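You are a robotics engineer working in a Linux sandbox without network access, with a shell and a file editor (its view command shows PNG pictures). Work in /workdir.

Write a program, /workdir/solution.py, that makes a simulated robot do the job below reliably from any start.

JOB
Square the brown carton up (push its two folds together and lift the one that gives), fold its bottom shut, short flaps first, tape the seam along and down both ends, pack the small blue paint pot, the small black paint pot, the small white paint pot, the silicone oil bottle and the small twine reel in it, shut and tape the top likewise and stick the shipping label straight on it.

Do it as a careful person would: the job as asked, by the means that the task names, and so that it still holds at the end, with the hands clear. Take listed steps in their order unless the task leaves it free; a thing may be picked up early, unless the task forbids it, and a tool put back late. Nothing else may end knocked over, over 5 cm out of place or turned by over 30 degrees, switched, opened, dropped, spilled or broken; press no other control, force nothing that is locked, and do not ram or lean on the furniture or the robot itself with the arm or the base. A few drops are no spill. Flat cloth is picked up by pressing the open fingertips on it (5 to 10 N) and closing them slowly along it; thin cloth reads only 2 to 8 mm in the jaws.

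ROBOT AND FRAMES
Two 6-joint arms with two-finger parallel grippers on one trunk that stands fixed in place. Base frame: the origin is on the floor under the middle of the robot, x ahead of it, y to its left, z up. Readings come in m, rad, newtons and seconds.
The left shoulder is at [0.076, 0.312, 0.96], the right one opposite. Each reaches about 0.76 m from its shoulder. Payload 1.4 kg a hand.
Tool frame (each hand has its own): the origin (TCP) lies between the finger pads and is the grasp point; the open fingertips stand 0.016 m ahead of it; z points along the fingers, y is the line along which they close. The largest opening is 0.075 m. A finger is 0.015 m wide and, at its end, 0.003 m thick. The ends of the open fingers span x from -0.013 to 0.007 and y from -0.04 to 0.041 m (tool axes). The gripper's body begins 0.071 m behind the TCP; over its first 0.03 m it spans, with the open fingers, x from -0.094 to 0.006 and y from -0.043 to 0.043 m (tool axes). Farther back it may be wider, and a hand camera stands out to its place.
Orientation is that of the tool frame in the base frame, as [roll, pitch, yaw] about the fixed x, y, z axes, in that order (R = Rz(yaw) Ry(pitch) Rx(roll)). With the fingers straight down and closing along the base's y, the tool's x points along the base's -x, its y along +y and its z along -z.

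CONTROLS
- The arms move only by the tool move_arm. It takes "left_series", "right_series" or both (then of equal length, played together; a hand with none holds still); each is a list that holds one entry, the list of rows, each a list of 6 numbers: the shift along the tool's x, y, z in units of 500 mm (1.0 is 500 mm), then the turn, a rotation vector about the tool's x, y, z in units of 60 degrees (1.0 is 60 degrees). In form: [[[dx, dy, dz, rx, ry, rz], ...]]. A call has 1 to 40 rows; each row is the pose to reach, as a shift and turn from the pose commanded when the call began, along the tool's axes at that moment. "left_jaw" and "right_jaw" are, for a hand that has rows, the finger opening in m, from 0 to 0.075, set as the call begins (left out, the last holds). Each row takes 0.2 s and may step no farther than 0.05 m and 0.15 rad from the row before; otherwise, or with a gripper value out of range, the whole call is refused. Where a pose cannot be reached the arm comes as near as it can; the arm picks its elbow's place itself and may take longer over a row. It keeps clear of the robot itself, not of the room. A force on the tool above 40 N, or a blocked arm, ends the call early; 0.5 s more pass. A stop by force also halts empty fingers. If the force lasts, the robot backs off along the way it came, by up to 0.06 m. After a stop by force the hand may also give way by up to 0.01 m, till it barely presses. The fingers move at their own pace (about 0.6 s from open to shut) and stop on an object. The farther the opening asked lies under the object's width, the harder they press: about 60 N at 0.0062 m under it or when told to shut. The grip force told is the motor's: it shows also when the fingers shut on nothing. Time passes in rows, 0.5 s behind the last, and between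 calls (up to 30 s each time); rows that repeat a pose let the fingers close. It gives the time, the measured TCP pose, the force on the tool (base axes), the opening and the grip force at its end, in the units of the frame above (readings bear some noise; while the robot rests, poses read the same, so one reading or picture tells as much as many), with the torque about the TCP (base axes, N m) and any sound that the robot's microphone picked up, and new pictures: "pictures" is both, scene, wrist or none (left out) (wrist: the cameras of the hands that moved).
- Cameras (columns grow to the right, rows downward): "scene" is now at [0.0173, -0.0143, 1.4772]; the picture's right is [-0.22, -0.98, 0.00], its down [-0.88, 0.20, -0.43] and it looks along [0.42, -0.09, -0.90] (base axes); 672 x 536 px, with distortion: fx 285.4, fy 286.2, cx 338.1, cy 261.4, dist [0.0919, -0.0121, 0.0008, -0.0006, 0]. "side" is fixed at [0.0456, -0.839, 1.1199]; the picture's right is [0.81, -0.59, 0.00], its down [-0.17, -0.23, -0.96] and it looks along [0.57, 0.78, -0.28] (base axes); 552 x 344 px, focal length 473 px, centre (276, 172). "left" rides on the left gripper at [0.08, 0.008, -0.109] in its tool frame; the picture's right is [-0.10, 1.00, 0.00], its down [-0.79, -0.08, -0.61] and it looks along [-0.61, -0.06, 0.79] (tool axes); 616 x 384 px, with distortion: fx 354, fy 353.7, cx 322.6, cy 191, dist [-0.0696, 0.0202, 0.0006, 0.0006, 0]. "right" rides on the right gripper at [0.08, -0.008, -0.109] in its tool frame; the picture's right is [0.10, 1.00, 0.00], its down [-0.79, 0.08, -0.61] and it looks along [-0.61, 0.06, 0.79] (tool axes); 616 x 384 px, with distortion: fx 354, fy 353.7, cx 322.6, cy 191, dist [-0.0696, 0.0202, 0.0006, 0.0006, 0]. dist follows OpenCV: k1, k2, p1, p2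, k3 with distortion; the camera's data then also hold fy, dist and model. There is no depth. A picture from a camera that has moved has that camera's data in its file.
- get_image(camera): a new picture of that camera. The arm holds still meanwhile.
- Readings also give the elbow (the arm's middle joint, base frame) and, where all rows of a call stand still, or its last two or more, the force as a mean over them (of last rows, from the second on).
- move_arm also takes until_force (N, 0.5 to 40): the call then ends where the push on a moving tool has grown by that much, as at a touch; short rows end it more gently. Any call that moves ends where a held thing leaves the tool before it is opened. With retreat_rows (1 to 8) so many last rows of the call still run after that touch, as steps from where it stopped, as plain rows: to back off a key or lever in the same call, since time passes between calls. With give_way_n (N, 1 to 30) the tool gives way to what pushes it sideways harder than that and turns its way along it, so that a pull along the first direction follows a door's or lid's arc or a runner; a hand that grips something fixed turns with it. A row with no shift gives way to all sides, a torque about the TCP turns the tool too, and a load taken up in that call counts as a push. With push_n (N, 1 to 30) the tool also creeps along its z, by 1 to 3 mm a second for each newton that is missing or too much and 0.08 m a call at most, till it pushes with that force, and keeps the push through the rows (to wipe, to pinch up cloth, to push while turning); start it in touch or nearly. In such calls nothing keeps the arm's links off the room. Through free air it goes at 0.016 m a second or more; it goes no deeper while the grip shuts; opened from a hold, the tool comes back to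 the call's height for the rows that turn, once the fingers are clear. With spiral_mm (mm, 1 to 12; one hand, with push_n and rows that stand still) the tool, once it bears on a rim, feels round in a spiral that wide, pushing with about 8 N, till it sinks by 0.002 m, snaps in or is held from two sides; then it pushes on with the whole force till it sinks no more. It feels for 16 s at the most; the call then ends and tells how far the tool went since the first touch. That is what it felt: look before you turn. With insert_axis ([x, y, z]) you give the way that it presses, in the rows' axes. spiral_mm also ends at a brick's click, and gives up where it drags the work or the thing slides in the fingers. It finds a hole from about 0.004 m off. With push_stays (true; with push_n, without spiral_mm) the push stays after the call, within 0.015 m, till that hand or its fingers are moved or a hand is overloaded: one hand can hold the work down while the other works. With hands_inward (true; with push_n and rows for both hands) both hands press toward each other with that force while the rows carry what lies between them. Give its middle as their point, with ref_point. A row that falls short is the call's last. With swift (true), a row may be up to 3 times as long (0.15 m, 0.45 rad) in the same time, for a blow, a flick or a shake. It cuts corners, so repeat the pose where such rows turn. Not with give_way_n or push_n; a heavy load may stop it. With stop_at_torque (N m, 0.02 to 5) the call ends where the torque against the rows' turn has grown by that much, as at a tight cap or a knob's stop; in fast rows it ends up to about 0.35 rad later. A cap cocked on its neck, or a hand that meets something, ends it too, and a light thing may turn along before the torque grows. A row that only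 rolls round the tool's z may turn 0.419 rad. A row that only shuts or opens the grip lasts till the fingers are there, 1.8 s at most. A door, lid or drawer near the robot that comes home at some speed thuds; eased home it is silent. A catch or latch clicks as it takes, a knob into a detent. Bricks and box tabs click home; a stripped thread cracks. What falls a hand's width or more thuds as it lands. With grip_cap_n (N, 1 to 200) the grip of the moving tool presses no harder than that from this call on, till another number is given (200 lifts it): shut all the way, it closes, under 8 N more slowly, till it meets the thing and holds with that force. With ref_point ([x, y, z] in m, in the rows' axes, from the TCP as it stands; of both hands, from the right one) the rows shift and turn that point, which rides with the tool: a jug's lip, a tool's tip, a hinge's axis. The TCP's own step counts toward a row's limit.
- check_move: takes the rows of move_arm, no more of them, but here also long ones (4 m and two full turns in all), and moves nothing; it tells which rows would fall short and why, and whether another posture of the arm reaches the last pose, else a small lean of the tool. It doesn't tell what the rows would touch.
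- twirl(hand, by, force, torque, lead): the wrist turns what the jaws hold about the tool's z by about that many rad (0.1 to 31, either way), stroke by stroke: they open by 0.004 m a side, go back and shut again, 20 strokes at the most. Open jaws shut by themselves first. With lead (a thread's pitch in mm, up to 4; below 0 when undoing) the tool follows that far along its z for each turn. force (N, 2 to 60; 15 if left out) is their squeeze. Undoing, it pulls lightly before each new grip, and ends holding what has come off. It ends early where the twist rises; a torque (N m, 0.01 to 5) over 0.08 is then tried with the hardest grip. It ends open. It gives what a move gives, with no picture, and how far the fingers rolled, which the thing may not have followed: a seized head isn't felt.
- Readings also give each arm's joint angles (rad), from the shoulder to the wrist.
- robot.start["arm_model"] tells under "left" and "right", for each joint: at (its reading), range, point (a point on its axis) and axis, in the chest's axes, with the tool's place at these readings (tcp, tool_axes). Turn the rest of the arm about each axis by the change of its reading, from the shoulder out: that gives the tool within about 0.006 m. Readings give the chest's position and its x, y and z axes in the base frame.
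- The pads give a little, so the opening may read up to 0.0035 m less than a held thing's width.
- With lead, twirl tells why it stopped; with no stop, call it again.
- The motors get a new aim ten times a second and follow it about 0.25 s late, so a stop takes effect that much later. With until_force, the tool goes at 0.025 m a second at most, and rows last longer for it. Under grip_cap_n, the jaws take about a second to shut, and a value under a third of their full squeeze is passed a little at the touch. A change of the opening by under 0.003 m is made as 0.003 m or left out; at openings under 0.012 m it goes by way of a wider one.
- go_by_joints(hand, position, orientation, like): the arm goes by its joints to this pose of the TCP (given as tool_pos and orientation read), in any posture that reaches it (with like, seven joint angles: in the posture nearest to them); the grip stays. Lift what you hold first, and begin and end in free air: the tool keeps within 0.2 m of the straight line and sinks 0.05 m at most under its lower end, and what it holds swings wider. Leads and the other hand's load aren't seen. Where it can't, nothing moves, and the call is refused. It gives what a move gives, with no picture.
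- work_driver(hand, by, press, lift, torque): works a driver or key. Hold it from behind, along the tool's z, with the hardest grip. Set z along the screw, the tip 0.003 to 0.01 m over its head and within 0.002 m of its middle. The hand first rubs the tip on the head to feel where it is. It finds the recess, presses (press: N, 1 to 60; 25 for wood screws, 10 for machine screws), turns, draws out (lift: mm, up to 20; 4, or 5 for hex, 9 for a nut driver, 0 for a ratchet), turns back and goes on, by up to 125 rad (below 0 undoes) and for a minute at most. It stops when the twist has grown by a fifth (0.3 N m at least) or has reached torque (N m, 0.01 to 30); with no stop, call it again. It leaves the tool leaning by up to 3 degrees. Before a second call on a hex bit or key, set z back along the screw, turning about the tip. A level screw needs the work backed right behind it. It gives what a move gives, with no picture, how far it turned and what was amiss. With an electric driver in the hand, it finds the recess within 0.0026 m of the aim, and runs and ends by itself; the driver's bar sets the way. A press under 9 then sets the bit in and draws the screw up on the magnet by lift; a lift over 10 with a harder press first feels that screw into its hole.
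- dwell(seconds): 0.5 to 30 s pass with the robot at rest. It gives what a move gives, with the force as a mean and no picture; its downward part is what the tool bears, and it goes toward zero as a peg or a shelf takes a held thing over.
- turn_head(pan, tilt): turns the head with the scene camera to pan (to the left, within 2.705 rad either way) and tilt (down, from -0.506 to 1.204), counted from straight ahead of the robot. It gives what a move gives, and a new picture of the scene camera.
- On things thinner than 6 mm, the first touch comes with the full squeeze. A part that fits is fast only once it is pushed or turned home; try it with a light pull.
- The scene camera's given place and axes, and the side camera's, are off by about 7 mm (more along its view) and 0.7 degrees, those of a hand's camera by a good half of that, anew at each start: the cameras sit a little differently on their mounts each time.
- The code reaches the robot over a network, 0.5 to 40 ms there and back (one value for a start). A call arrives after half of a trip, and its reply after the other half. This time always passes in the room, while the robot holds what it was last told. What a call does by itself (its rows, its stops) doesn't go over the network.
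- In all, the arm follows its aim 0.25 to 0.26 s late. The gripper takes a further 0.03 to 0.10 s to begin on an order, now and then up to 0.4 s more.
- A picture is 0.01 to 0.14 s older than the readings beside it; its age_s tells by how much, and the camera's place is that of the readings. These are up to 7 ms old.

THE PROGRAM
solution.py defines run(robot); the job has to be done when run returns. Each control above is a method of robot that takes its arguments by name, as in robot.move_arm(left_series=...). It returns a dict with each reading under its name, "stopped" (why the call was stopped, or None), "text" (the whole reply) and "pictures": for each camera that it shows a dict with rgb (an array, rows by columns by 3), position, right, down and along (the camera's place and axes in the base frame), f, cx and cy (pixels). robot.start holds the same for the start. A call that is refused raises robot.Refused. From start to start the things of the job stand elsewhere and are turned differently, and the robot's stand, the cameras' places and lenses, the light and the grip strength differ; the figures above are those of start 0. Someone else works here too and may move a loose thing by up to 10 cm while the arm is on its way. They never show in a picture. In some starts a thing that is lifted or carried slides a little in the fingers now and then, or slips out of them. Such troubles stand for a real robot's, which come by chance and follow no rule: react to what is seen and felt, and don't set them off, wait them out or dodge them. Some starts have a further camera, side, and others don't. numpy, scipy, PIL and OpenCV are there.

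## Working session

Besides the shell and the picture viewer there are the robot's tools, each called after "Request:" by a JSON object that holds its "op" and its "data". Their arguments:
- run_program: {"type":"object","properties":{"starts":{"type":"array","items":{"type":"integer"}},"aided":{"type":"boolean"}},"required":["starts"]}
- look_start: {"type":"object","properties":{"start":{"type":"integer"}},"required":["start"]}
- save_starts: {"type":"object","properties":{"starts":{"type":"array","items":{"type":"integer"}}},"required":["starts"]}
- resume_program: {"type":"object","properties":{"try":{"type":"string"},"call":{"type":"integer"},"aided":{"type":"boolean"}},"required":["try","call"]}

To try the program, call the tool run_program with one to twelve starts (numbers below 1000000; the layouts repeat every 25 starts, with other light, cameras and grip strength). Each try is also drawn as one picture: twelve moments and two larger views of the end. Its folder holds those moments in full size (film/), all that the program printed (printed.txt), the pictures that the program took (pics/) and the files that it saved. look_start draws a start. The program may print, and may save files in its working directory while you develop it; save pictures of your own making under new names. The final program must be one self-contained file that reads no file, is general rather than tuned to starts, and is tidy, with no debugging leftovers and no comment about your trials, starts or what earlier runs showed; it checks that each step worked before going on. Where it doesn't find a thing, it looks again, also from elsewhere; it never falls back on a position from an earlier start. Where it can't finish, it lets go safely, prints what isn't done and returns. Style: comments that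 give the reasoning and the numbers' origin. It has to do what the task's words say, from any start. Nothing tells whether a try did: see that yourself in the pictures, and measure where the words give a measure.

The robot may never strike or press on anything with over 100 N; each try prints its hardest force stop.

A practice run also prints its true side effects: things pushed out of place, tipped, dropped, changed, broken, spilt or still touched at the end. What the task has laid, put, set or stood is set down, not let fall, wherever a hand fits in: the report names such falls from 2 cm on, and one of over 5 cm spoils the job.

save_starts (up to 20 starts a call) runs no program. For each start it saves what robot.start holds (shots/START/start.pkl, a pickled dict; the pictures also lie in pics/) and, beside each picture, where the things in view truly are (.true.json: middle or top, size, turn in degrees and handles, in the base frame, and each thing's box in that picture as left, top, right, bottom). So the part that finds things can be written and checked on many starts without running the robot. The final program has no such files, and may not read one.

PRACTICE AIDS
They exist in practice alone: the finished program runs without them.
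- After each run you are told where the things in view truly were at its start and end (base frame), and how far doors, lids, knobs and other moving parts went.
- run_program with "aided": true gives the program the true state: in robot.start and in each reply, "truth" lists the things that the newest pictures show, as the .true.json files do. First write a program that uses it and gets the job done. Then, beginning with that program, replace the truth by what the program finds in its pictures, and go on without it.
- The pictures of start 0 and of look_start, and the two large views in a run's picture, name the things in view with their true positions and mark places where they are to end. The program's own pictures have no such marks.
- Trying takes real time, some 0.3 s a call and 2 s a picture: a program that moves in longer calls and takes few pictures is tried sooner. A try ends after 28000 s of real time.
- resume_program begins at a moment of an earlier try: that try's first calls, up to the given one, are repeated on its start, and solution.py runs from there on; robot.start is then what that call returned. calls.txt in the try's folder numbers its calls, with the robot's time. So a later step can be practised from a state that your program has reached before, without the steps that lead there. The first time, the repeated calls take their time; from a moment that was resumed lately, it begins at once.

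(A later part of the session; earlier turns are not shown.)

```bash
cd /workdir; cat turn.py pack.py label.py e_stand.py eye.py c2.py
```

```text
from tape import *
def tips(F,h,R0,pitch,out=0):
    s=-SIDE[h]
    return [B@T([0,s*(HL+0.004+out),0],Ry(pitch*u)@R0)@T([0.003,0,-0.016]) for B,u in F]
def state(b):
    b.truth={}; b.look('scene'); t=b.truth
    print('   ',{n.split()[2][0]+n.split()[3][0]:tuple(np.round(v['pivot'],3).tolist()) for n,v in t.items() if 'pivot' in v and 'flap' in n and n.split()[2] in('front','back')})
def flip(b,F,boxes,items,force=7,groups=None):
    P={}; O={}
    for h,opts,pitch in ((R_,[(Ry(p)@aim(g,90,r)) for g in (25,32,40) for p in range(0,40,6) for r in (90,)],70),(L,[(Ry(p)@aim(-g,90,r)) for g in (30,45,60,70) for p in range(0,50,10) for r in (-150,-120,-90,-60,-30,0)],50)):
        def sc(R):
            Ms=tips(F,h,R,pitch)+tips(F,h,R,pitch,0.035)[::len(F)-1]; q,m=iks(h,Ms); D=dense(0); D=D[D[:,2]<-0.01][::4]
            card=min(distance(app(M,D),[box(B,[0.3,2*HL,0.3])]).min() for M,(B,a) in zip(Ms,F))
            return min(m.min(),0.2)+10*min(room(h,q,0,[TABLE_BOX]+items).min(),0.025)+10*min(card,0.012)
        i=max(range(len(opts)),key=lambda i:sc(opts[i])); v=opts[i]; P[h]=tips(F,h,v,pitch); O[h]=tips(F,h,v,pitch,0.035); print('  ',h,i,round(sc(v),2),iks(h,P[h])[1].min().round(2))
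    for h in HANDS: travel(b,h,O[h][0],boxes+items,jaw=0,margin=0.02); settle(b,h,O[h][0])
    b.both([P[L][0]],[P[R_][0]],v=0.012)
    pr=lambda h,i:pressed(h,P[h][i],F[i][0][:3,1]*SIDE[h]*force+UP*0.6,[0,0,0.016])
    b.both([pr(L,0)],[pr(R_,0)],v=0.012); b.show(L); b.show(R_); b.look('side')
    for I in groups or [(i,) for i in range(1,len(F))]:
        b.both([pr(L,i) for i in I],[pr(R_,i) for i in I],v=0.015,w=0.08); state(b); b.look('side')
    b.both([P[L][-1],O[L][-1]],[P[R_][-1],O[R_][-1]],v=0.015); b.both([moved(O[L][-1],UP*0.03)],[moved(O[R_][-1],UP*0.03)]); state(b); b.look('side')
from turn import *
ITEMS=['small blue paint pot','small black paint pot','small white paint pot','small twine reel','silicone oil bottle']
TALL=dict(zip(ITEMS,(0.06,0.06,0.06,0.052,0.074))); WIDE=dict(zip(ITEMS,(0.044,0.044,0.044,0.044,0.032)))
GUNBOX=box(T([0.43,-0.64,0.77],Rz(23)),[0.33,0.14,0.07])
def items(b,say=True):
    b.truth={}; b.look('scene'); t={n:b.truth[n] for n in ITEMS if n in b.truth}
    if say: print('   ',*[(n.split()[1],*v['centre'],v.get('tilt')) for n,v in t.items()])
    return {n:np.array(v['centre']) for n,v in t.items()}
def upright(psi,tx,ty=0): return Rz(psi)@Rx(ty)@Ry(-tx)@axes([0,0,-1],[1,0,0])
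def top_of(c,n,deep=0.004): return np.r_[c[:2],0.746+TALL[n]-deep]
def radius(h,p): return np.hypot(p[0]-0.06,p[1]+0.3*SIDE[h])
def heading(h,p): return np.degrees(np.arctan2(p[1]+0.3*SIDE[h],p[0]-0.06))
def above(h,M,up):
    for t in range(0,50,3):
        N=moved(M,UP*up); N[:3,:3]=Rz(heading(h,M[:3,3]))@Ry(-t)@Rz(-heading(h,M[:3,3]))@M[:3,:3]
        if ik(h,N)[1]>0.05: return N
    return N
def take(b,h,M,boxes):
    travel(b,h,above(h,M,0.05),boxes,jaw=0.07,margin=0.02); servo(b,h,[above(h,M,0.03)]); b.look(h); servo(b,h,[M,M]); b.grip(h,0,3,grip_cap_n=20); b.show(h); b.look(h); b.line(h,above(h,M,0.09))
LOAD=np.array([[0,0,0.035,0.032]])
def yaw_of(M): return np.degrees(np.arctan2(M[1,0],M[0,0]))
def lean_out(h,p,R,margin=0.1):
    for t in range(0,60,3):
        M=T(p,Rz(heading(h,p))@Ry(-t)@Rz(-heading(h,p))@R)@T(-HEEL)
        if ik(h,M)[1]>margin and ik(h,moved(M,UP*0.02))[1]>0: break
    return M
def servo2(b,Ls,Rs,cap=6):
    for Ms in zip(Ls,Rs):
        P=[]
        for h,M in zip(HANDS,Ms):
            q=ik(h,M)[0]; d=ik(h,b.cmd[h])[0]-ik(h,b.pose(h))[0]; F=np.linalg.lstsq(jac(h,q)[:3].T/KP[:,None],d,rcond=None)[0]
            P.append([fk(h,np.clip(q+d*min(1,cap/max(np.linalg.norm(F),1e-6)),LO+0.005,HI-0.005))])
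        b.both(*P,v=0.015)
def twist(b,C,H,goal,by,boxes):
    y0=yaw_of(C); k=int(np.round((y0-by/2+40)/90)); a0=y0-90*k; d,w=(HW,HL) if k%2==0 else (HL,HW); l=w-0.032; c=[C[:2,3]]; U=np.linspace(0,1,2+int(by/12))
    for u in U[1:]: n=Rz(a0-by*u)[:2,0]; c.append(c[-1]+n*np.clip(n@(goal-c[-1]),-0.008,0.008))
    def at(u,out=0,up=0):
        a=a0-by*u; A=T(np.r_[c[int(round(u*(len(U)-1)))],TABLE+H-0.028+up],Rz(a))
        return tipat(app(A,[-d-0.004-out,l,0]),aim(np.interp(a,[-100,30],[-68,-45]),52,90)),lean_out(R_,app(A,[d+0.011+out,-l,0]),Rz(a)@DOWN)
    P=[at(u) for u in np.linspace(0,1,2+int(by/12))]; print('  twist',round(a0),k,[min(ik(h,p[i])[1] for p in P).round(2) for i,h in enumerate(HANDS)])
    travel(b,R_,at(0,0.025,0.05)[1],boxes+[stand_box(C,H)],jaw=0,margin=0.015); travel(b,L,at(0,0.035)[0],boxes+[stand_box(C,H)],jaw=0,margin=0.015)
    servo2(b,*zip(at(0,0.03),at(0,0.012),*P,P[-1])); b.look('side'); b.show(L); b.show(R_)
    b.both([at(1,0.03)[0],at(1,0.04,0.03)[0]],[at(1,0.02)[1],at(1,0.025,0.06)[1]],v=0.02)

def half_strip(b,H,end,G,boxes):
    h=R_; C=ctruth(b,end); boxes=boxes+[stand_box(C,H)]
    M=T(app(C,[0,0.075,H+0.003]),C[:3,:3]@aim(-68,37))@T(-HEEL)
    travel(b,h,moved(G@GG,UP*0.08),boxes,jaw=0.06)
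    travel(b,L,moved(M,UP*0.03),boxes,jaw=0.045,margin=0.015); servo(b,L,[moved(M,UP*0.01),M]); b.line(L,pressed(L,b.pose(L),-UP*8,HEEL),v=0.01); b.show(L)
    gun_pick(b,G,GG,boxes); b.line(h,loaded(h,moved(G@GG,UP*0.12),GG),v=0.02)
    C=ctruth(b,end); u=C[:3,1]; A=lambda y,z,al,g:gun_at(app(C,[0,y,z]),u,al)@g
    travel(b,h,loaded(h,A(-0.16,H+0.01,0,GG),GG),boxes,load=gun_load(GG),margin=0.02); servo(b,h,[A(-0.16,H+0.01,0,GG)]*2,cap=12); g=true_grip(b,GG); b.look('left')
    servo(b,h,[A(-0.13,H-0.056,0,g)]*2,cap=12); b.look('left'); r=Roll(b,C,g); wall=strip_start(r,H); b.look('left')
    for y in np.arange(wall+0.036,wall+0.065,0.012): r.to(y,r.p[2],90,6,2)
    print(); ctruth(b,end); b.look('left'); b.look('side')
    M=b.pose(L); b.line(L,M,moved(M,[0,0.07,0.015]),v=0.02); b.swing(L,T([0.36,0.25,0.9],aim(-30,45)))
    for y in np.arange(y+0.015,0.04,0.015): r.to(y,r.p[2],90,6,np.interp(y,[-0.05,0.04],[2,15]))
    print(); p=r.p; b.line(h,loaded(h,A(p[1],p[2]+0.03,15,g),g),v=0.015); b.look('side'); b.line(h,loaded(h,A(p[1],p[2]+0.08,10,g),g)); b.look('side'); ctruth(b,end)

def wring(b,C,H,goal,by,boxes,F=5,s=0.015,l=0.008):
    y0=yaw_of(C); k=int(np.round((y0-by/2+45)/90)); a0=y0-90*k; d=HW if k%2==0 else HL; c0=C[:2,3]
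    n=Rz(a0)[:2,0]; c1=c0+n*(n@(goal-c0)); U=np.linspace(0,1,2+int(by/10))
    def at(c,a,out=0,up=0,F=0):
        A=T(np.r_[c,TABLE+H-0.03+up],Rz(a)); n=A[:3,0]
        return (pressed(L,tipat(app(A,[-d-0.004-out,s+l,0]),aim(np.interp(a,[-100,30],[-68,-50]),52,90)),n*F,[0,0,0.016]),
                pressed(R_,lean_out(R_,app(A,[d+0.006+out,s-l,0]),Rz(a)@DOWN),-n*F,HEEL))
    P=[at(c0,a0,F=F),at(c1,a0,F=F)]+[at(c1+(goal-c1)*u,a0-by*u,F=F) for u in U[1:]]
    print('  wring',round(a0),k,[min(ik(h,p[i])[1] for p in P).round(2) for i,h in enumerate(HANDS)])
    travel(b,R_,at(c0,a0,0.028,0.05)[1],boxes+[stand_box(C,H)],jaw=0,margin=0.015); travel(b,L,at(c0,a0,0.035)[0],boxes+[stand_box(C,H)],jaw=0,margin=0.015)
    servo2(b,*zip(at(c0,a0,0.028),at(c0,a0,0.015)))
    b.both([P[0][0]],[P[0][1]],v=0.012); b.look('side'); b.show(L); b.show(R_)
    b.both(*zip(*P[1:]),v=0.015); b.look('side'); b.show(L); b.show(R_); a=a0-by
    b.both(*zip(at(goal,a,0.0),at(goal,a,0.025),at(goal,a,0.03,0.06)),v=0.02)
from pack import *
def lab(b,cam='scene'):
    b.truth.pop('shipping label',0); b.look(cam); t=b.truth.get('shipping label'); print('   label',t and {k:v for k,v in t.items() if k in('centre','yaw','tilt','corners')}); return t
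def gun_park(b,G,g,boxes):
    h=R_; travel(b,h,loaded(h,moved(G@g,UP*0.1),g),boxes,load=gun_load(g),margin=0.02)
    b.line(h,loaded(h,moved(G@g,UP*0.02),g),v=0.02); b.line(h,G@g,v=0.01); b.grip(h,0.06); b.line(h,moved(G@g,UP*0.1))
import sys; sys.path.insert(0,'/workdir')
from lib import *
from plan import *
from s7 import lying,standing,tumble
def pose(e,yaw,a,tilt,roll=90,L=0.232):
    # e: pivot edge (far lower edge when lying)
    p=np.array([*e,TABLE])+Rz(yaw)@Ry(a)@[-L,0,0.157]
    return T(p,aim(yaw,tilt,roll))
if __name__=='__main__':
  for roll in (90,-90):
    for x0,y0,x1 in ((0.62,-0.18,0.37),(0.58,-0.3,0.40),(0.58,-0.18,0.33)):
        print(roll,[round(float(ik('right',pose((x,y0),yaw,a,t,roll))[1]),2) for x,yaw,a,t in ((x0,0,0,68),(x0,0,20,68),(x1+0.03,5,50,38),(x1,10,66,24),(x1,10,90,24))])
def run(robot):
    sys.stdout=open('out.txt','w',buffering=1)
    b=Bot(robot); restore(b); h='right'
    W=ITEMS15+[solid(lying(0.494,-0.178,-1,-1))]
    P=pose((0.621,-0.185),-1,0,70)
    travel(b,h,moved(P,[-0.06,0,0.008]),W,jaw=0.06); b.line(h,P); b.look('side'); b.grip(h,0,3); b.show(h); carton(b); b.look('side')
    for x,yaw,a,t in ((0.6,0,20,68),(0.45,5,45,42),(0.37,10,66,24)):
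        b.line(h,pose((x,-0.19),yaw,a,t),v=0.03); b.show(h); carton(b); b.look('side')
    b.grip(h,0.03); carton(b); b.look('side')
    b.line(h,*[pose((0.37,-0.19),10,a,24) for a in (78,90)],v=0.02); carton(b); b.look('side')
    b.line(h,b.cmd[h]@T([0,0,-0.06]),jaw=0.06); carton(b); b.look('side')
import numpy as np, cv2, itertools
from scipy.ndimage import map_coordinates
from kin import *
from geo import hand_points, TABLE
CARD_TINT=np.array([0.09,0.115])
def nudge(d): return T(d[:3],Rot.from_rotvec(d[3:]).as_matrix())
class Picture:
    def __init__(s,shot):
        s.f=np.array([shot['f'],shot.get('fy',shot['f'])]); s.c=np.array([shot['cx'],shot['cy']])
        K=np.array([[s.f[0],0,s.c[0]],[0,s.f[1],s.c[1]],[0,0,1]]); rgb=np.asarray(shot['rgb'],np.uint8); s.shape=rgb.shape[:2]
        u,v=cv2.initUndistortRectifyMap(K,np.array(shot.get('dist',[0]*5),float),None,K,s.shape[::-1],cv2.CV_32FC1)
        s.rgb=cv2.remap(rgb,u,v,cv2.INTER_CUBIC,borderMode=cv2.BORDER_REPLICATE)
        s.hidden=((u<2)|(v<2)|(u>s.shape[1]-3)|(v>s.shape[0]-3)).astype(np.uint8); s.hidden[[0,-1]]=1; s.hidden[:,[0,-1]]=1
        s.read=s.pose=T(shot['position'],axes(shot['along'],shot['right']))
        l=np.log(cv2.GaussianBlur(s.rgb.astype(np.float32),(0,0),0.6)+4)
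        s.light=l.mean(2); s.tint=l[...,:2]-l[...,1:]
    def project(s,P,pose=None):
        q=app(inv(s.pose if pose is None else pose),P); return s.c+s.f*q[...,:2]/np.maximum(q[...,2:],0.01)
    def at(s,layer,uv,order=1): return map_coordinates(layer,[uv[...,1],uv[...,0]],order=order,mode='nearest')
    def paint(s,solids,canvas=None):
        canvas=np.zeros(s.shape,np.uint8) if canvas is None else canvas
        for P in solids: cv2.fillConvexPoly(canvas,cv2.convexHull((s.project(P).clip(-4000,4000)*16).astype(np.int32)),1,8,4)
        return canvas
    def table_tint(s):
        uv=s.project(np.array([[x,y,TABLE] for x in np.arange(0.38,0.7,0.006) for y in np.arange(-0.7,0.4,0.006)]))
        uv=uv[s.at(s.hidden,uv,0)==0]; uv=uv[s.at(s.light,uv)>4.3]
        h,a,b=np.histogram2d(s.at(s.tint[...,0],uv),s.at(s.tint[...,1],uv),[np.arange(-0.1,0.4,0.005),np.arange(-0.1,0.6,0.005)])
        h=cv2.GaussianBlur(h,(0,0),2.5); i,j=(CARD_TINT/0.005).round().astype(int); both=h[:-i,:-j]+np.minimum(h[i:,j:],2*h[:-i,:-j])
        i,j=np.unravel_index(both.argmax(),both.shape); return np.array([a[i],b[j]])+0.0025
    def balance(s,table):
        s.tint=s.tint-table; s.brown=s.tint@CARD_TINT/(CARD_TINT@CARD_TINT); s.aside=s.tint@[CARD_TINT[1],-CARD_TINT[0]]/(CARD_TINT@CARD_TINT)
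        s.card=(np.clip(s.brown*1.6-0.3,0,1)*np.clip(2-np.abs(s.aside)/(0.25+0.2*np.abs(s.brown)),0,1)).astype(np.float32)
CORNERS=np.array(list(itertools.product((-1,1),repeat=3)),float)
THICK=0.0035; LONG,SHORT,WALL,FLAP=0.21,0.155,0.101,0.078
def carton_plates(square=90,top=(0,0,0,0),bottom=(0,0,0,0)):
    """near, left, far, right; frame: middle of the walls; x across, y along the seam, z up"""
    d=Rz(square-90)@[SHORT/2,0,0]; e=np.array([0,LONG/2,0]); out=[]
    for k,(c,n,w) in enumerate(((-d,[-1,0,0],LONG),(e,np.cross(UP,d),SHORT),(d,[1,0,0],LONG),(-e,np.cross(d,UP),SHORT))):
        W=T(c,axes(UP,n)); out.append((W,np.array([THICK,w,WALL])/2))
        for s,angles in ((1,top),(-1,bottom)):
            out.append((W@T([0,0,s*(0.051,0.047)[k%2]],Ry(-s*angles[k]))@T([0,0,s*FLAP/2]),np.array([THICK,w-0.005,FLAP])/2))
    return out
def corners(plates): return [app(M,CORNERS*half) for M,half in plates]
def rims(plates,step):
    """points on the plates' edges: plate, place on it, direction"""
    I,P,D=[],[],[]
    for i,(M,half) in enumerate(plates):
        for a in np.nonzero(half>0.004)[0]:
            n=max(2,int(2*half[a]/step))
            for c in CORNERS[CORNERS[:,a]>0]:
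                p=np.tile(c*half,(n,1)); p[:,a]*=(np.arange(n)+0.5)*2/n-1; I+=[i]*n; P.append(p); D.append(np.tile(np.eye(3)[a],(n,1)))
    return np.array(I),np.concatenate(P),np.concatenate(D)
def place(plates,I,P):
    M=np.array([m for m,_ in plates])[I]; return np.einsum('nij,nj->ni',M[:,:3,:3],P)+M[:,:3,3]
def outline(pic,plates,rim,reach,layer):
    I,P,D=rim; uv=pic.project(place(plates,I,P)); t=pic.project(place(plates,I,P+D*0.001))-uv; n=t[:,::-1]*[1,-1]/(np.linalg.norm(t,axis=1)[:,None]+1e-9)
    m=cv2.GaussianBlur(pic.paint(corners(plates)).astype(np.float32),(0,0),1.0); a,b=pic.at(m,uv+2*n),pic.at(m,uv-2*n)
    n*=np.sign(b-a)[:,None]; k=np.nonzero((abs(a-b)>0.7)&(pic.at(m,uv)<0.8))[0]
    w=max(2,reach//4); r=np.arange(-reach-w,reach+w+1); line=uv[k,None]+n[k,None]*r[:,None]
    v=pic.at(layer,line); hid=pic.at(pic.hidden,line,0).astype(float); box=lambda v,ker:cv2.filter2D(v,-1,np.array([ker],float))[:,w:-w]
    if not len(k): return I[k],P[k],uv[k],n[k]
    step=box(v.astype(float),[1/w]*w+[0]+[-1/w]*w)*(box(hid,[1]*(2*w+1))<0.5); step*=1-0.3*(r[w:-w]/reach)**2
    j=step.argmax(1).clip(1,2*reach-1); rows=np.arange(len(k)); y0,y1,y2=(step[rows,j+d] for d in(-1,0,1))
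    good=(y1>0.45)&(y0>0)&(y2>0)&(y1>=y0)&(y1>=y2); d=j-reach+0.5*(y0-y2)/np.minimum(y0-2*y1+y2,-1e-6)
    k=k[good]; return I[k],P[k],uv[k]+n[k]*d[good,None],n[k]
def solve(errors,x,spread,scale,rounds=3):
    """robust Gauss-Newton; x is pulled to 0 by its spread"""
    for _ in range(rounds):
        e=errors(x); J=np.array([(errors(x+d)-e)*1e3 for d in np.diag(spread*1e-3)]).T
        w=0.25/scale**2/(1+(e/scale)**2)**2; A=J.T@(J*w[:,None])+np.eye(len(x))
        x=x-spread*np.linalg.solve(A,J.T@(w*e)+x/spread)
    return x,np.linalg.inv(A)*np.outer(spread,spread),errors(x)
FLAT=carton_plates(2)
def flat_frame(c,yaw):
    """c: front wall's middle"""
    F=T([c[0],c[1],TABLE+THICK/2],Rz(yaw)@Ry(-90)); return F@inv(T(FLAT[0][0][:3,3]))
def overlay(pic,plates,found=None,s=1):
    im=cv2.resize(pic.rgb[:,:,::-1],None,fx=s,fy=s,interpolation=cv2.INTER_CUBIC).copy()
    for P in corners(plates): cv2.polylines(im,[cv2.convexHull((((pic.project(P)+0.5)*s-0.5).clip(-4000,4000)*16).astype(np.int32))],1,(0,255,0),1,16,4)
    if found is not None:
        for p in found: cv2.circle(im,tuple(((p+0.5)*s).astype(int).tolist()),1,(0,0,255),-1)
    return im
import pickle,sys
from eye import *
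from lib import reading,cam_in_tool
np.set_printoptions(precision=2,suppress=True,linewidth=200)
def own(pic,h,o):
    P=hand_points(o); P=P[P[:,2]>-0.09]; G=pic.pose@inv(cam_in_tool(h)); m=np.zeros(pic.shape,np.uint8)
    for k in ((P[:,2]>-0.072)&(P[:,1]>=0),(P[:,2]>-0.072)&(P[:,1]<=0),P[:,2]<-0.07): pic.paint([app(G,P[k])],m)
    m=cv2.dilate(m,np.ones((41,41),np.uint8)); m[305:]=1
    pic.hidden|=cv2.dilate(m&(pic.light<4.45),np.ones((7,7),np.uint8))
if __name__=='__main__':
  ims=[]
  for s in (15,3,18):
    D=pickle.load(open(f'runs/071_start{s}/survey.pkl','rb')); c=D[-1]['truth']['brown carton']; F=flat_frame(c['centre'],c['yaw']+90)
    plates=[(F@M,h) for M,h in FLAT]; rim=rims(plates,0.008); out=[]
    if s==15: print([M[:3,3].round(3) for M,h in plates[::3]])
    pics=[Picture(d['pic']) for d in D]
    for d,p in zip(D,pics):
        if d['cam']!='scene': own(p,d['cam'],0)
    tint={cam:np.array([p.table_tint() for d,p in zip(D,pics) if d['cam']==cam]) for cam in('scene','left','right')}
    print({k:(np.median(v,0),np.percentile(abs(v-np.median(v,0)),75,axis=0)) for k,v in tint.items()})
    for d,p in zip(D,pics):
        p.balance(np.median(tint[d['cam']],0)); x=np.zeros(6)
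        for reach in (40,24,12,6,4,3):
            I,P,uv,n=outline(p,plates,rim,reach if d['cam']!='scene' else min(reach,12),p.card); X=place(plates,I,P)
            if len(I)<10: break
            x,cov,e=solve(lambda x:((p.project(X,p.read@nudge(x))-uv)*n).sum(1),x,np.r_[[0.012]*3,[0.04]*3],max(reach/5,0.7)); p.pose=p.read@nudge(x)
        else:
            out.append(dict(cam=d['cam'],x=x,cov=cov,read=p.read,r=d['r'],q0=d.get('q0'),cmd=d['cmd'],rms=np.median(abs(e)),n=len(e)))
            if s==18 and len(ims)<6 and len(out)%5==2: ims.append(cv2.resize(overlay(p,plates,uv),(462,288),interpolation=cv2.INTER_AREA))
    pickle.dump(out,open(f'cal{s}.pkl','wb')); print(len(out),np.percentile([o['rms'] for o in out],[10,50,90]),np.percentile([np.sqrt(np.diag(o['cov'])[3:].max())*57 for o in out],[10,50,90]))
  cv2.imwrite('v/m.png',np.vstack([np.hstack(ims[:3]),np.hstack(ims[3:6])]))
```

```bash
cd /workdir; for r in 021 024 047 048 050; do echo "#### $r"; cat runs/${r}_*/solution.py; done
```

```text
#### 021
import sys; sys.path.insert(0,'/workdir')
from lib import *
from geo import *
def run(robot):
    sys.stdout=open('out.txt','w',buffering=1)
    b=Bot(robot); restore(b)
    K=T([0.475,-0.122,0.74],Rz(0))
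    def tip(p,R): return K@T(p,R)@T([0.003,0,-0.016])
    RL=lambda t:aim(-75,t,-90)
    RR=lambda t:aim(62,t,90)
    at=[0,0,0.016]
    b.play({'left':b.jpath('left',tip([0,0.12,0.12],RL(20))),'right':b.jpath('right',tip([0,-0.3,0.14],RR(35)))},{'left':0,'right':0.008})
    b.line('left',tip([0,0.12,-0.002],RL(20)),tip([0,0.03,-0.002],RL(20)),v=0.02)
    b.line('left',tip([0,0.05,0.05],RL(30)))
    b.look('scene'); c=b.truth['brown carton']; K=T([*c['centre'][:2],0.74],Rz(c['yaw']+90)); carton(b,None)
    b.both([tip([0,0.116,0.04],RL(42)),tip([0,0.116,-0.002],RL(42))],[tip([0,-0.277,0.04],RR(45)),tip([0,-0.277,-0.001],RR(45))],v=0.02)
    def rep(tag):
        P={h:app(inv(K)@b.pose(h),[-0.003,0,0.016]) for h in HANDS}
        print(tag,P['left']*1000,P['right']*1000,b.r['left_ft_force'],b.r['right_ft_force'],b.r['right_opening']); carton(b)
    rep('down')
    ML=tip([0,0.104,0.004],RL(42))
    def wall(a,R):
        c,s=np.cos(np.radians(a)),np.sin(np.radians(a))
        return [0,-0.105-R*c,R*s+0.004]
    for F,a,R,t in ((4,0,0.15,45),(12,0,0.15,45),(12,12,0.15,45),(6,20,0.15,45),(3,40,0.147,45),(1,65,0.14,40),(1,90,0.13,35),(1,105,0.12,35)):
        r=b.both([pressed('left',ML,[0,-F,-3],at)],[pressed('right',tip(wall(a,R),RR(t)),[0,F,1 if a else -2],at)],v=0.012,w=0.05); rep(str((F,a)))
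    b.look('side')
    b.line('left',tip([0,0.13,0.05],RL(40)),tip([0,0.17,0.17],RL(30)),v=0.02);carton(b)
    for a,R,t in ((115,0.11,30),(130,0.10,25),(145,0.095,20),(130,0.10,25),(110,0.11,30),(90,0.12,35),(70,0.12,35),(50,0.12,35)):
        b.line('right',tip(wall(a,R),RR(t)),v=0.015);rep(str(a))
        if a==145: b.look('side')
    b.look('side')
#### 024
import sys; sys.path.insert(0,'/workdir')
from lib import *
from geo import *
def run(robot):
    sys.stdout=open('out.txt','w',buffering=1)
    b=Bot(robot); restore(b)
    K=T([0.484,-0.156,0.74],Rz(-1))
    def tip(p,R): return K@T(p,R)@T([0.003,0,-0.016])
    RL=lambda t:aim(-75,t,-90)
    RR=lambda t:aim(55,t,90)
    def wall(a,R):
        c,s=np.cos(np.radians(a)),np.sin(np.radians(a))
        return [0,-0.105-R*c,R*s+0.004]
    def go(a,R,t):
        b.line('right',tip(wall(a,R),RR(t)),v=0.012); print(a,app(inv(K)@b.pose('right'),[-0.003,0,0.016])*1000,b.r['right_ft_force'],end=''); carton(b)
    b.line('left',tip([-0.03,0.25,0.22],RL(35)))
    for m in (135,150,162):
        for a in (120,m): go(a,0.11,35)
        robot.dwell(seconds=1)
        for a in (m-15,115,100,85,65,45): go(a,0.11,40)
        lw=[v['now'] for n,v in b.truth.items() if n.endswith('left wall')][0]
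        c=b.truth['brown carton']; K=T([*c['centre'][:2],0.74],Rz(c['yaw']+90))
        if lw<75:
            b.line('left',tip([0,0.125,0.10],RL(30)),tip([0,0.125,-0.002],RL(35)))
            for a in (70,90,108): go(a,0.13-0.0003*(a-70),40)
            b.line('left',tip([0,0.16,0.10],RL(35)),tip([-0.03,0.25,0.22],RL(35)),v=0.02)
        else:
            for a in (90,108): go(a,0.13-0.0003*(a-70),40)
#### 047
import sys; sys.path.insert(0,'/workdir')
from turn import *
def run(robot):
    sys.stdout=open('out.txt','w',buffering=1)
    b=Bot(robot); restore(b); H=0.177
    C=ctruth(b); at=lambda x,z:T([x,C[1,3],0.74+z],C[:3,:3]); x=C[0,3]-0.025
    F=[(at(x,0.1),0),(at(x,0.135),0.1),(at(x,0.175),0.3),(at(x-0.03,0.175),0.7),(at(x-0.04,0.14),0.85),(at(x,0.125),0.95),(at(x+0.04,0.075),1)]
    flip(b,F,[stand_box(C,H)],ITEMS15[:2])
#### 048
import sys; sys.path.insert(0,'/workdir')
from pack import *
def run(robot):
    sys.stdout=open('out.txt','w',buffering=1)
    b=Bot(robot); restore(b); H=0.101
    C=ctruth(b,'top'); cb=[stand_box(C,0.18),GUNBOX,ITEMS15[1]]
    park={L:T([0.3,0.42,0.98],aim(0,20)),R_:T([0.33,-0.45,0.98],aim(0,20))}
    for h in HANDS: travel(b,h,park[h],cb+ITEMS15[:1])
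    b.head(-0.1,1.0); P=items(b); spot=np.array([0.40,0.0,0])
    slots=[(0.045,-0.078,12),(-0.045,-0.078,-12),(0.045,-0.008,12),(-0.045,-0.008,-12),(0,-0.043,0)]
    for n,(x,y,ty) in zip(ITEMS,slots):
        p=P.pop(n); others=cb+[box(T(v),[0.046,0.046,TALL[k]]) for k,v in P.items()]; me=lambda:[box(T([p[0],p[1],0.77]),[0.046,0.046,0.07])]
        if radius(R_,p)>0.52:
            M=T(top_of(p,n,0.005),aim(heading(L,p),20)); take(b,L,M,others+me())
            N=T(top_of(spot,n,0.011),aim(heading(L,spot),20)); travel(b,L,moved(N,UP*0.04),others,load=LOAD,margin=0.02); servo(b,L,[moved(N,UP*0.015),N]); b.grip(L,0.07); b.line(L,above(L,N,0.07)); travel(b,L,park[L],others)
            p=items(b)[n]
        R=max((upright(a,8,t) for a in (-90,-70,-50) for t in (0,4,8,12)),key=lambda R:min(ik(R_,T(top_of(p,n),R))[1],0.1)+0.1*R[2,1]*-np.sign(R[2,1]))
        take(b,R_,T(top_of(p,n),R),others+me())
        C=ctruth(b,'top'); R=C[:3,:3]@upright(-90,10,ty); d=TALL[n]-0.004
        N=T(app(C,[x,y,0.009+0.022*abs(np.sin(np.radians(ty)))])-C[:3,:3]@upright(-90,0,ty)[:,2]*d,R)
        V=T(app(C,[0,min(y,-0.035),N[2,3]-0.74]),C[:3,:3]@upright(-90,10,0))
        way=[above(R_,V,0.18),above(R_,V,0.12),above(R_,V,0.07),above(R_,blend(V,N,0.7),0.035),N]
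        clear(b,R_,way,0.05,plates(C,H,dict(left=0,right=0,near=0,far=0)),n)
        travel(b,R_,way[0],[stand_box(C,0.18)]+others[1:],load=LOAD,margin=0.015); servo(b,R_,way[1:]+[N],cap=5); b.look('right'); b.look('side')
        b.grip(R_,WIDE[n]+0.012); b.line(R_,*way[-2::-1],v=0.02); b.look('right'); travel(b,R_,park[R_],cb); items(b)
    ctruth(b,'top')
#### 050
import sys; sys.path.insert(0,'/workdir')
from pack import *
def run(robot):
    sys.stdout=open('out.txt','w',buffering=1)
    b=Bot(robot); restore(b); H=0.101; end='top'; h=R_
    b.head(-0.35,1.0)
    crease(b,R_,H,end,'left',10,-0.033,T([0.47,-0.225,0.74],Rz(4)))
    hold_right(b,H,end)
    fold_long(b,L,H,end,'near',aim(-80,52,-90),-0.045,92)
    b.line(R_,moved(b.pose(R_),[0,-0.02,0.12])); travel(b,L,T([0.3,0.2,0.98],aim(0,20)),[stand_box(ctruth(b,end),0.18)])
    fold_far(b,H,end); C=ctruth(b,end); boxes=[stand_box(C,0.18)]; travel(b,R_,T([0.33,-0.5,0.98],aim(0,20)),boxes)
    capture(b,H,end,0.06,aim(-78,52))
    G=gun_truth(b); print([round(ik(h,moved(G@GG,UP*z))[1],2) for z in (0,0.08)])
    gun_pick(b,G,GG,boxes); b.line(h,loaded(h,moved(G@GG,UP*0.12),GG),v=0.02)
    C=ctruth(b,end); u=C[:3,1]; A=lambda y,z,al,g:gun_at(app(C,[0,y,z]),u,al)@g
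    travel(b,h,loaded(h,A(-0.16,H+0.01,0,GG),GG),[stand_box(C,H)],load=gun_load(GG),margin=0.02); servo(b,h,[A(-0.16,H+0.01,0,GG)]*2,cap=12); g=true_grip(b,GG)
    servo(b,h,[A(-0.15,H+0.01,0,g)]*2,cap=12); g=true_grip(b,g); b.look('left'); b.look('right'); b.look('side')
```

```bash
cd /workdir; for r in 019 066 069 070; do echo "#### $r"; cat runs/${r}_*/solution.py; done; cat survey.py c3.py c4.py; cat lay.py | head -30
```

```text
#### 019
import sys; sys.path.insert(0,'/workdir')
from lib import *
from geo import *
def run(robot):
    sys.stdout=open('out.txt','w',buffering=1)
    b=Bot(robot); h='right'
    b.swing(h,T([0.2,-0.55,0.95],DOWN)); b.head(-0.4,1.0)
    G=gun_truth(b); g=gun_grip(0,0)
    b.swing(h,moved(G@g,[0,0,0.08])); b.line(h,G@g,v=0.02); settle(b,h,G@g); b.grip(h,0); b.show(h)
    G2=T([0.36,-0.74,0.769],Rz(22))
    b.line(h,loaded(h,moved(G@g,[0,0,0.04]),g),loaded(h,moved(G2@g,[0,0,0.04]),g),G2@g,v=0.02); b.show(h)
    b.grip(h,0.07); b.line(h,moved(G2@g,[0,0,0.08])); gun_truth(b); b.head(-0.25,1.1)
    K=T([0.475,-0.122,0.74],Rz(0))
    def tip(p,R): return K@T(p,R)@T([0.003,0,-0.016])
    RL=lambda t,l:Rx(-t)@Ry(-l)@DOWN
    RR=lambda t,l=0:Rx(t)@Ry(-l)@DOWN
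    at=[0,0,0.016]
    b.play({'left':b.jpath('left',tip([0,0.12,0.12],RL(20,10))),'right':b.jpath('right',tip([0,-0.272,0.12],RR(35)))},{'left':0,'right':0})
    b.line('left',tip([0,0.12,-0.002],RL(20,10)),tip([0,0.04,-0.002],RL(20,10)),v=0.02)
    b.line('left',tip([0,0.06,0.05],RL(30,5)))
    for tl,tr in ((45,45),(35,45),(45,35),(55,55)):
      for hr in (0.002,0.004,0.006):
        b.look('scene'); c=b.truth['brown carton']; K=T([*c['centre'][:2],0.74],Rz(c['yaw']+90)); sh=c['centre'][1]+0.19
        b.both([tip([0,0.122,0.04],RL(tl,0)),tip([0,0.125,-0.002],RL(tl,0))],[tip([0,-0.277,0.04],RR(tr)),tip([0,-0.277,-0.004],RR(tr))],v=0.02)
        z0={h:app(b.pose(h),[-0.003,0,0.016])[2]-0.74 for h in HANDS}
        ML=tip([0,0.115,z0['left']],RL(tl,0)); MR=tip([0,-0.272,z0['right']+hr],RR(tr))
        b.line('right',moved(MR,[0,0,0.01])); settle(b,'right',MR,2)
        out=f'y {c["centre"][1]} tilts {tl} {tr} hr {hr} z0 {np.round(list(z0.values()),4)} z {app(b.pose("right"),[-0.003,0,0.016])[2]-0.74-z0["right"]:.4f}'
        for F,up in ((4,0),(8,0.025),(11,0.025),(14,0.025),(17,0.025),(20,0.025)):
            r=b.both([pressed('left',moved(ML,[0,-0.020-sh/2,-0.003]),[0,-F,-2],at)],[pressed('right',moved(MR,[0,0.016-sh/2,up]),[0,F,1 if up else 0],at)],v=0.012,w=0.05)
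            P={h:app(inv(K)@b.pose(h),[-0.003,0,0.016]) for h in HANDS}; g=P['left'][1]-P['right'][1]
            if not up:
                out+=' z1 %.1f gap %.0f'%((P['right'][2]-z0['right'])*1000,g*1000)
                if g<0.34: out+=' slipped'; break
                continue
            b.look('scene'); lw=[v['now'] for n,v in b.truth.items() if n.endswith('left wall')][0]
            out+=f' | {F}:{lw} {b.truth["brown carton"]["tilt"]}'
            if lw>4 or r['stopped']: break
        print(out)
        b.both([tip([0,0.105-sh/2,0.0],RL(tl,0))],[tip([0,-0.262-sh/2,0.01],RR(tr))],v=0.01)
        b.both([tip([0,0.122-sh/2,0.04],RL(tl,0))],[tip([0,-0.28-sh/2,0.04],RR(tr))],v=0.015)
#### 066
import sys; sys.path.insert(0,'/workdir')
from pack import *
def run(robot):
    sys.stdout=open('out.txt','w',buffering=1)
    b=Bot(robot); restore(b); H=0.101; end='top'; h=R_
    C=T([0.466,-0.253,0.74],Rz(6)); boxes=[ITEMS15[1],box(T([0.43,-0.568,0.77],Rz(20)),[0.33,0.14,0.07])]; goal=np.array([0.48,-0.225])
    wring(b,C,H,goal,105,boxes); C=ctruth(b,end)
    wring(b,C,H,np.array([0.465,-0.225]),(yaw_of(C)-5)%180,boxes); C=ctruth(b,end); b.look('side')
    half_strip(b,H,end,T([0.347,-0.615,0.769],Rz(23)),boxes[:1])
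#### 069
import sys; sys.path.insert(0,'/workdir')
from label import *
def run(robot):
    sys.stdout=open('out.txt','w',buffering=1)
    b=Bot(robot); restore(b); H=0.101; end='top'
    C=T([0.446,-0.223,0.74],Rz(8)); boxes=[ITEMS15[1],stand_box(C,H),GUNBOX]
    RP=lambda x,y,z:tipat(app(C,[x,y,H+0.003+z]),C[:3,:3]@aim(40,20,90))
    travel(b,R_,RP(0.02,-0.15,0.08),boxes,jaw=0.04)
    b.head(-0.1,0.95); t=lab(b); A=T(t['centre'],Rz(t['yaw']+90))
    R=A[:3,:3]@aim(0,78,90); P=lambda x,z=0:T(app(A,[x,0,z+0.015]),R)
    travel(b,L,P(-0.11,0.01),boxes,jaw=0.03,margin=0.015); servo(b,L,[P(-0.1)]*2)
    servo(b,L,[P(-0.075),P(-0.065),P(-0.065)]); b.look(L); b.grip(L,0,grip_cap_n=200); b.show(L); lab(b); b.look(L); b.look('side')
    for x,z in ((-0.07,0.015),(-0.09,0.04),(-0.15,0.08)):
        r=b.line(L,P(x,z),v=0.01); b.show(L,r.get('heard','')); lab(b)
    b.look('side'); b.look(L)
    Q=lambda y,z,t=70:tipat(app(C,[-0.022,y,H+0.003+z]),C[:3,:3]@aim(-90,t,90))
    b.line(L,T([0.42,0.05,0.95],aim(-45,72,90)),Q(0.05,0.11),v=0.02); b.head(-0.3,1.0); lab(b); b.look('side')
    for y,z in ((0.04,0.08),(0.04,0.06),(0.046,0.04),(0.05,0.025),(0.05,0.015)):
        servo(b,L,[Q(y,z)],cap=5); lab(b); b.look('side')
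    b.look(L)
#### 070
import sys; sys.path.insert(0,'/workdir')
from label import *
def run(robot):
    sys.stdout=open('out.txt','w',buffering=1)
    b=Bot(robot); restore(b); H=0.101; end='top'
    C=T([0.447,-0.224,0.74],Rz(8)); boxes=[ITEMS15[1],stand_box(C,H),GUNBOX]
    RP=lambda x,y,z,F=0:pressed(R_,tipat(app(C,[x,y,H+0.003+z]),C[:3,:3]@aim(90,15,0)),-UP*F,[0,0,0.016])
    print(ik(R_,RP(-0.02,-0.02,0)),ik(R_,RP(-0.02,0.07,0)))
    travel(b,R_,RP(-0.02,-0.02,0.04),boxes,jaw=0.035,margin=0.015); servo(b,R_,[RP(-0.02,-0.02,0.02)]); r=b.line(R_,RP(-0.02,-0.02,0,7),v=0.01); b.show(R_,r.get('heard','')); lab(b); b.look('side')
    r=b.line(R_,RP(-0.02,0.01,0,7),v=0.006); b.show(R_,r.get('heard','')); lab(b); b.look('side')
    b.grip(L,0.006); lab(b); M=b.cmd[L]; b.look('side')
    for d in (0.015,0.03,0.06): r=b.line(L,moved(M,C[:3,1]*d+UP*d*0.2),v=0.005); b.show(L,r.get('heard','')); lab(b)
    b.look('side'); b.line(L,moved(M,[0,0.2,0.1]))
    r=b.line(R_,RP(-0.02,0.075,0,7),v=0.006); b.show(R_,r.get('heard','')); lab(b); b.look('side')
    r=b.line(R_,RP(-0.02,0.075,0.04),RP(0,-0.2,0.1)); print(lab(b)); b.look('side')
import sys; sys.path.insert(0,'/workdir')
from pack import *
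PARK={'left':T([0.2,0.58,1.0],aim(50,10)),'right':T([0.2,-0.58,1.0],aim(-50,10))}
def run(robot):
    sys.stdout=open('out.txt','w',buffering=1)
    b=Bot(robot); data=[]; rs=np.random.default_rng(int(1e4*b.r['head pan, tilt'][1]))
    boxes=[box(T([0.6,0,0.78]),[0.8,1.8,0.1]),box(T([0.85,-0.15,0.87]),[0.36,0.7,0.3])]
    def keep(cam,**k): p=b.look(cam); data.append(dict(cam=cam,pic=p,r={k:v for k,v in b.r.items() if k!='pictures'},truth=dict(b.truth),cmd=dict(b.cmd),**k))
    for h in HANDS: b.swing(h,PARK[h])
    for pan,tilt in ((-0.35,1.0),(0.0,0.95),(-0.7,1.0)): b.head(pan,tilt); keep('scene')
    for h in HANDS:
        n=0
        while n<22:
            p=np.array([rs.uniform(0.3,0.58),rs.uniform(-0.25,0.3) if h==L else rs.uniform(-0.55,0.1),rs.uniform(0.88,0.98)])
            M=T(p,aim(heading(h,p)+rs.uniform(-50,50),rs.uniform(0,75),rs.uniform(-115,115))); q,m=ik(h,M); c=M@cam_in_tool(h)
            d=c[:3,:3]@[0,-0.25,1]; t=c[:3,3]+d*(0.74-c[2,3])/d[2]
            if m<0.12 or d[2]>-0.45 or not(0.38<t[0]<0.75 and -0.5<t[1]<0.25) or room(h,q[None],0,boxes)[0]<0.03: continue
            q0=ik(h,b.pose(h))[0]; travel(b,h,M,boxes,jaw=0,margin=0.025); keep(h,q0=q0); n+=1
        travel(b,h,PARK[h],boxes)
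    pickle.dump(data,open('survey.pkl','wb'))
import pickle,sys
from eye import *
from lib import reading,cam_in_tool
np.set_printoptions(precision=2,suppress=True,linewidth=200)
def gravity(h,q):
    def U(q):
        sh,el,w5,w6,M=links(h,q); return 9.81*(1.4*(sh+el)[2]/2+1.0*(el+w5)[2]/2+0.35*w5[2]+0.35*w6[2]+0.7*app(M,[-0.035,0,-0.09])[2])
    return -np.array([(U(q+d)-U(q-d))/2e-4 for d in np.eye(6)*1e-4])
def twist(A,B): D=inv(A)@B; return np.r_[D[:3,3],Rot.from_matrix(D[:3,:3]).as_rotvec()]
V=[]; S=[int(a) for a in sys.argv[1:]] or (15,3,18); PRI=np.diag(1/np.r_[[0.012]*3,[0.04]*3]**2)
for si,s in enumerate(S):
    for o in pickle.load(open(f'cal{s}.pkl','rb')):
        h=o['cam']
        if h=='scene' or o['n']<30 or o['rms']>0.4: continue
        G=reading(o['r'],h); q=ik(h,G)[0]; X=inv(G)@o['read']
        A=np.array([twist(o['read'],fk(h,q+d)@X)*1e4 for d in np.eye(6)*1e-4]).T
        I=np.linalg.inv(o['cov']); Il=I-PRI+np.eye(6)*1e-3; x=np.linalg.solve(Il,I@o['x']); C=np.linalg.inv(Il)+np.diag(np.r_[[0.0007]*3,[0.002]*3]**2)
        V.append(dict(s=si,h=h,q=q,A=A,x=x,W=np.linalg.cholesky(np.linalg.inv(C)).T,g=gravity(h,q),mv=np.sign(q-o['q0']),lag=ik(h,o['cmd'][h])[0]-q,X=X,G=G,post=o['x'],sd=np.sqrt(np.diag(o['cov']))))
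for v in V:
    if v['sd'][3:].max()<0.008 and v['s']<2:
        N=v['G']@v['X']@nudge(v['post'])@inv(v['X']); print(v['s'],v['h'][0],((N[:3,3]-v['G'][:3,3])*1000).round(),np.degrees(Rot.from_matrix(N[:3,:3]@v['G'][:3,:3].T).as_rotvec()).round(1),v['g'].round(1))
def fit(terms,say=False):
    n=len(S)*24; rows=[]; y=[]
    for v in V:
        J=np.zeros((6,n+6*len(terms))); k=v['s']*24+12*(v['h']=='right'); J[:,k:k+6]=v['A']; J[:,k+6:k+12]=np.eye(6)
        for i,t in enumerate(terms): J[:,n+6*i:n+6*i+6]=v['A']*t(v)
        rows.append(v['W']@J); y.append(v['W']@v['x'])
    sp=np.r_[np.tile(np.r_[[0.03]*6,[0.004]*3,[0.007]*3],2*len(S)),[0.05]*6*len(terms)]
    J=np.concatenate(rows); y=np.concatenate(y); w=np.ones(len(y))
    for _ in range(8): H=J.T@(J*w[:,None])+np.diag(1/sp**2); p=np.linalg.solve(H,J.T@(w*y)); e=y-J@p; w=np.repeat(1/(1+(e.reshape(-1,6)**2).sum(1)/20),6)
    print(len(terms),'chi',np.percentile(np.sqrt((e.reshape(-1,6)**2).sum(1)),[25,50,75,90]))
    if say:
        P=p[:n].reshape(-1,12); print(np.c_[np.degrees(P[:,:6]),P[:,6:9]*1000,np.degrees(P[:,9:])].round(1)); print(np.degrees(p[n:]).reshape(-1,6)); print(np.degrees(np.sqrt(np.diag(np.linalg.inv(H)))[n:]).reshape(-1,6))
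g=lambda v:v['g']; sg=lambda v:np.tanh(v['g']/0.1); mv=lambda v:v['mv']; lag=lambda v:np.sign(v['lag'])
fit([]); fit([g]); fit([sg]); fit([mv]); fit([g,mv]); fit([g,sg,mv],1)
import time
from eye import *
from plan import chain,room,box,TABLE_BOX,aim
from lib import cam_in_tool
np.set_printoptions(precision=1,suppress=True,linewidth=200)
boxes=[box(T([0.6,0,0.78]),[0.8,1.8,0.1]),box(T([0.85,-0.15,0.87]),[0.36,0.7,0.3])]
def viewpoints(h,F,n,rng,far=0.55):
    Q=rng.uniform([-1.3,-0.4,0.7,-1.4,0.5,-1.9],[1.3,1.2,2.6,1.4,2.6,1.9],(150000,6)); p,R,_=chain(h,Q); X=cam_in_tool(h)
    P=app(F,[[0,y,z] for y in(-0.18,0.18) for z in(-0.13,0.13)]); c=app(inv(X),(P-p[:,None])@R); u=c[...,:2]/c[...,2:].clip(0.01)
    ok=((abs(u[...,0])<0.8)&(u[...,1]>-0.5)&(u[...,1]<0.3)&(u[...,1]<abs(u[...,0])-0.12)).all(1)&(np.linalg.norm(c.mean(1),axis=1)<far)
    Q=Q[ok][:1500]; Q=Q[room(h,Q,0,boxes)>0.035]; out=[Q[np.linalg.norm(Q-Q.mean(0),axis=1).argmax()]]
    while len(out)<n: out.append(Q[np.linalg.norm(Q[:,None]-out,axis=2).min(1).argmax()])
    return out,len(Q)
if __name__=='__main__':
  for c,yaw in (((0.475,-0.122),0),((0.37,-0.25),20),((0.53,-0.29),-20)):
    F=flat_frame(c,yaw); rng=np.random.default_rng(0)
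    P=np.array([[0.005,y,z] for y in np.linspace(-.18,.18,12) for z in(-0.13,0.13)]+[[0.005,y,z] for y in(-0.18,0.18) for z in np.linspace(-.13,.13,9)]); P=app(F,P)
    for n,far in ((6,0.5),(9,0.5),(9,0.6),(12,0.5)):
        sp=np.r_[np.tile(np.r_[[0.02,0.02,0.02,0.035,0.045,0.05],[0.003]*3,[0.005]*3],2),0.02,0.02,0.03]; H=np.diag(1/sp**2); info=[]
        def mv(x): return T([*F[:2,3],0])@T([x[0],x[1],0],Rz(np.degrees(x[2])))@T([*-F[:2,3],0])
        for k,h in enumerate(('left','right')):
            Q,m=viewpoints(h,F,n,rng,far); info.append(m)
            for q in Q:
                def f(x): c=app(inv(fk(h,q+x[12*k:12*k+6])@cam_in_tool(h)@nudge(x[12*k+6:12*k+12])),app(mv(x[24:]),P)); return (354*c[:,:2]/c[:,2:]).ravel()
                J=np.array([(f(d)-f(0*d))*1e5 for d in np.eye(27)*1e-5]).T; Jq=J[:,12*k:12*k+6]
                C=np.eye(len(J))*1.2**2+Jq@Jq.T*0.0025**2; H+=J.T@np.linalg.solve(C,J)
        C=np.linalg.inv(H); s=''
        for k,h,Ms in ((0,'left',[T([0.43,-0.15,0.87],aim(-68,37)),T([0.53,0.14,0.82],aim(0,78,90))]),(1,'right',[T([0.45,-0.12,0.9],aim(0,10)),T([0.4,0.05,0.8],aim(45,10,90)),T([0.45,-0.3,1.08],aim(15,90,90))])):
            for M in Ms:
                q=ik(h,M)[0]; f=lambda x:app(inv(mv(x[24:])),fk(h,q+x[12*k:12*k+6])[:3,3]); J=np.array([(f(d)-f(0*d))*1e5 for d in np.eye(27)*1e-5]).T; s+=str(np.sqrt(np.diag(J@C@J.T))*1000)
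        print(c,n,far,info,s)
import pickle,numpy as np,cv2,json,glob
from kin import *
def truth(s):
    t={}
    for f in sorted(glob.glob(f'/workdir/shots/{s}/pics/*.true.json')):
        j=json.load(open(f)); j=j if isinstance(j,list) else j.get('things',j); t.update({x['name']:x for x in j})
    return t
if __name__=='__main__':
    ims=[]
    for s in range(25):
        t=truth(s); im=np.full((190,290,3),255,np.uint8); px=lambda P:(np.c_[0.42-P[:,1],0.98-P[:,0]]*230*16).astype(np.int32)
        def rect(c,yaw,a,b,col): cv2.polylines(im,[px(app(T([*c[:2],0],Rz(yaw)),np.array([[-a,-b,0],[a,-b,0],[a,b,0],[-a,b,0]])/2))],1,col,1,16,4)
        for x in (0.3,0.46,0.6): cv2.polylines(im,[px(np.array([[x,1],[x,-1]]))],0,(220,220,220),1,8,4)
        for y in (0,-0.23,-0.6): cv2.polylines(im,[px(np.array([[0,y],[1,y]]))],0,(220,220,220),1,8,4)
        for n,v in t.items():
            if n=='brown carton': rect(app(T(v['centre'],Rz(v['yaw']+90)),[0,-0.0775,0]),v['yaw']+90,0.258,0.365,(0,90,160))
            elif 'brown' in n: continue
            elif 'size' in v and 'yaw' in v: rect(v['centre'],v['yaw'],*v['size'][:2],(0,0,255) if 'gun' in n else (0,0,0))
            elif 'centre' in v: cv2.circle(im,tuple(px(np.array([v['centre']]))[0].tolist()),16*18,(0,200,200),1,16,4)
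        cv2.putText(im,str(s),(2,14),0,0.5,(0,0,0)); im[:,-1]=0; im[-1]=0; ims.append(im)
        if s in (0,3): print(t.get('carton leaflet'))
    cv2.imwrite('v/m.png',np.vstack([np.hstack(ims[i:i+5]) for i in range(0,25,5)]))
```

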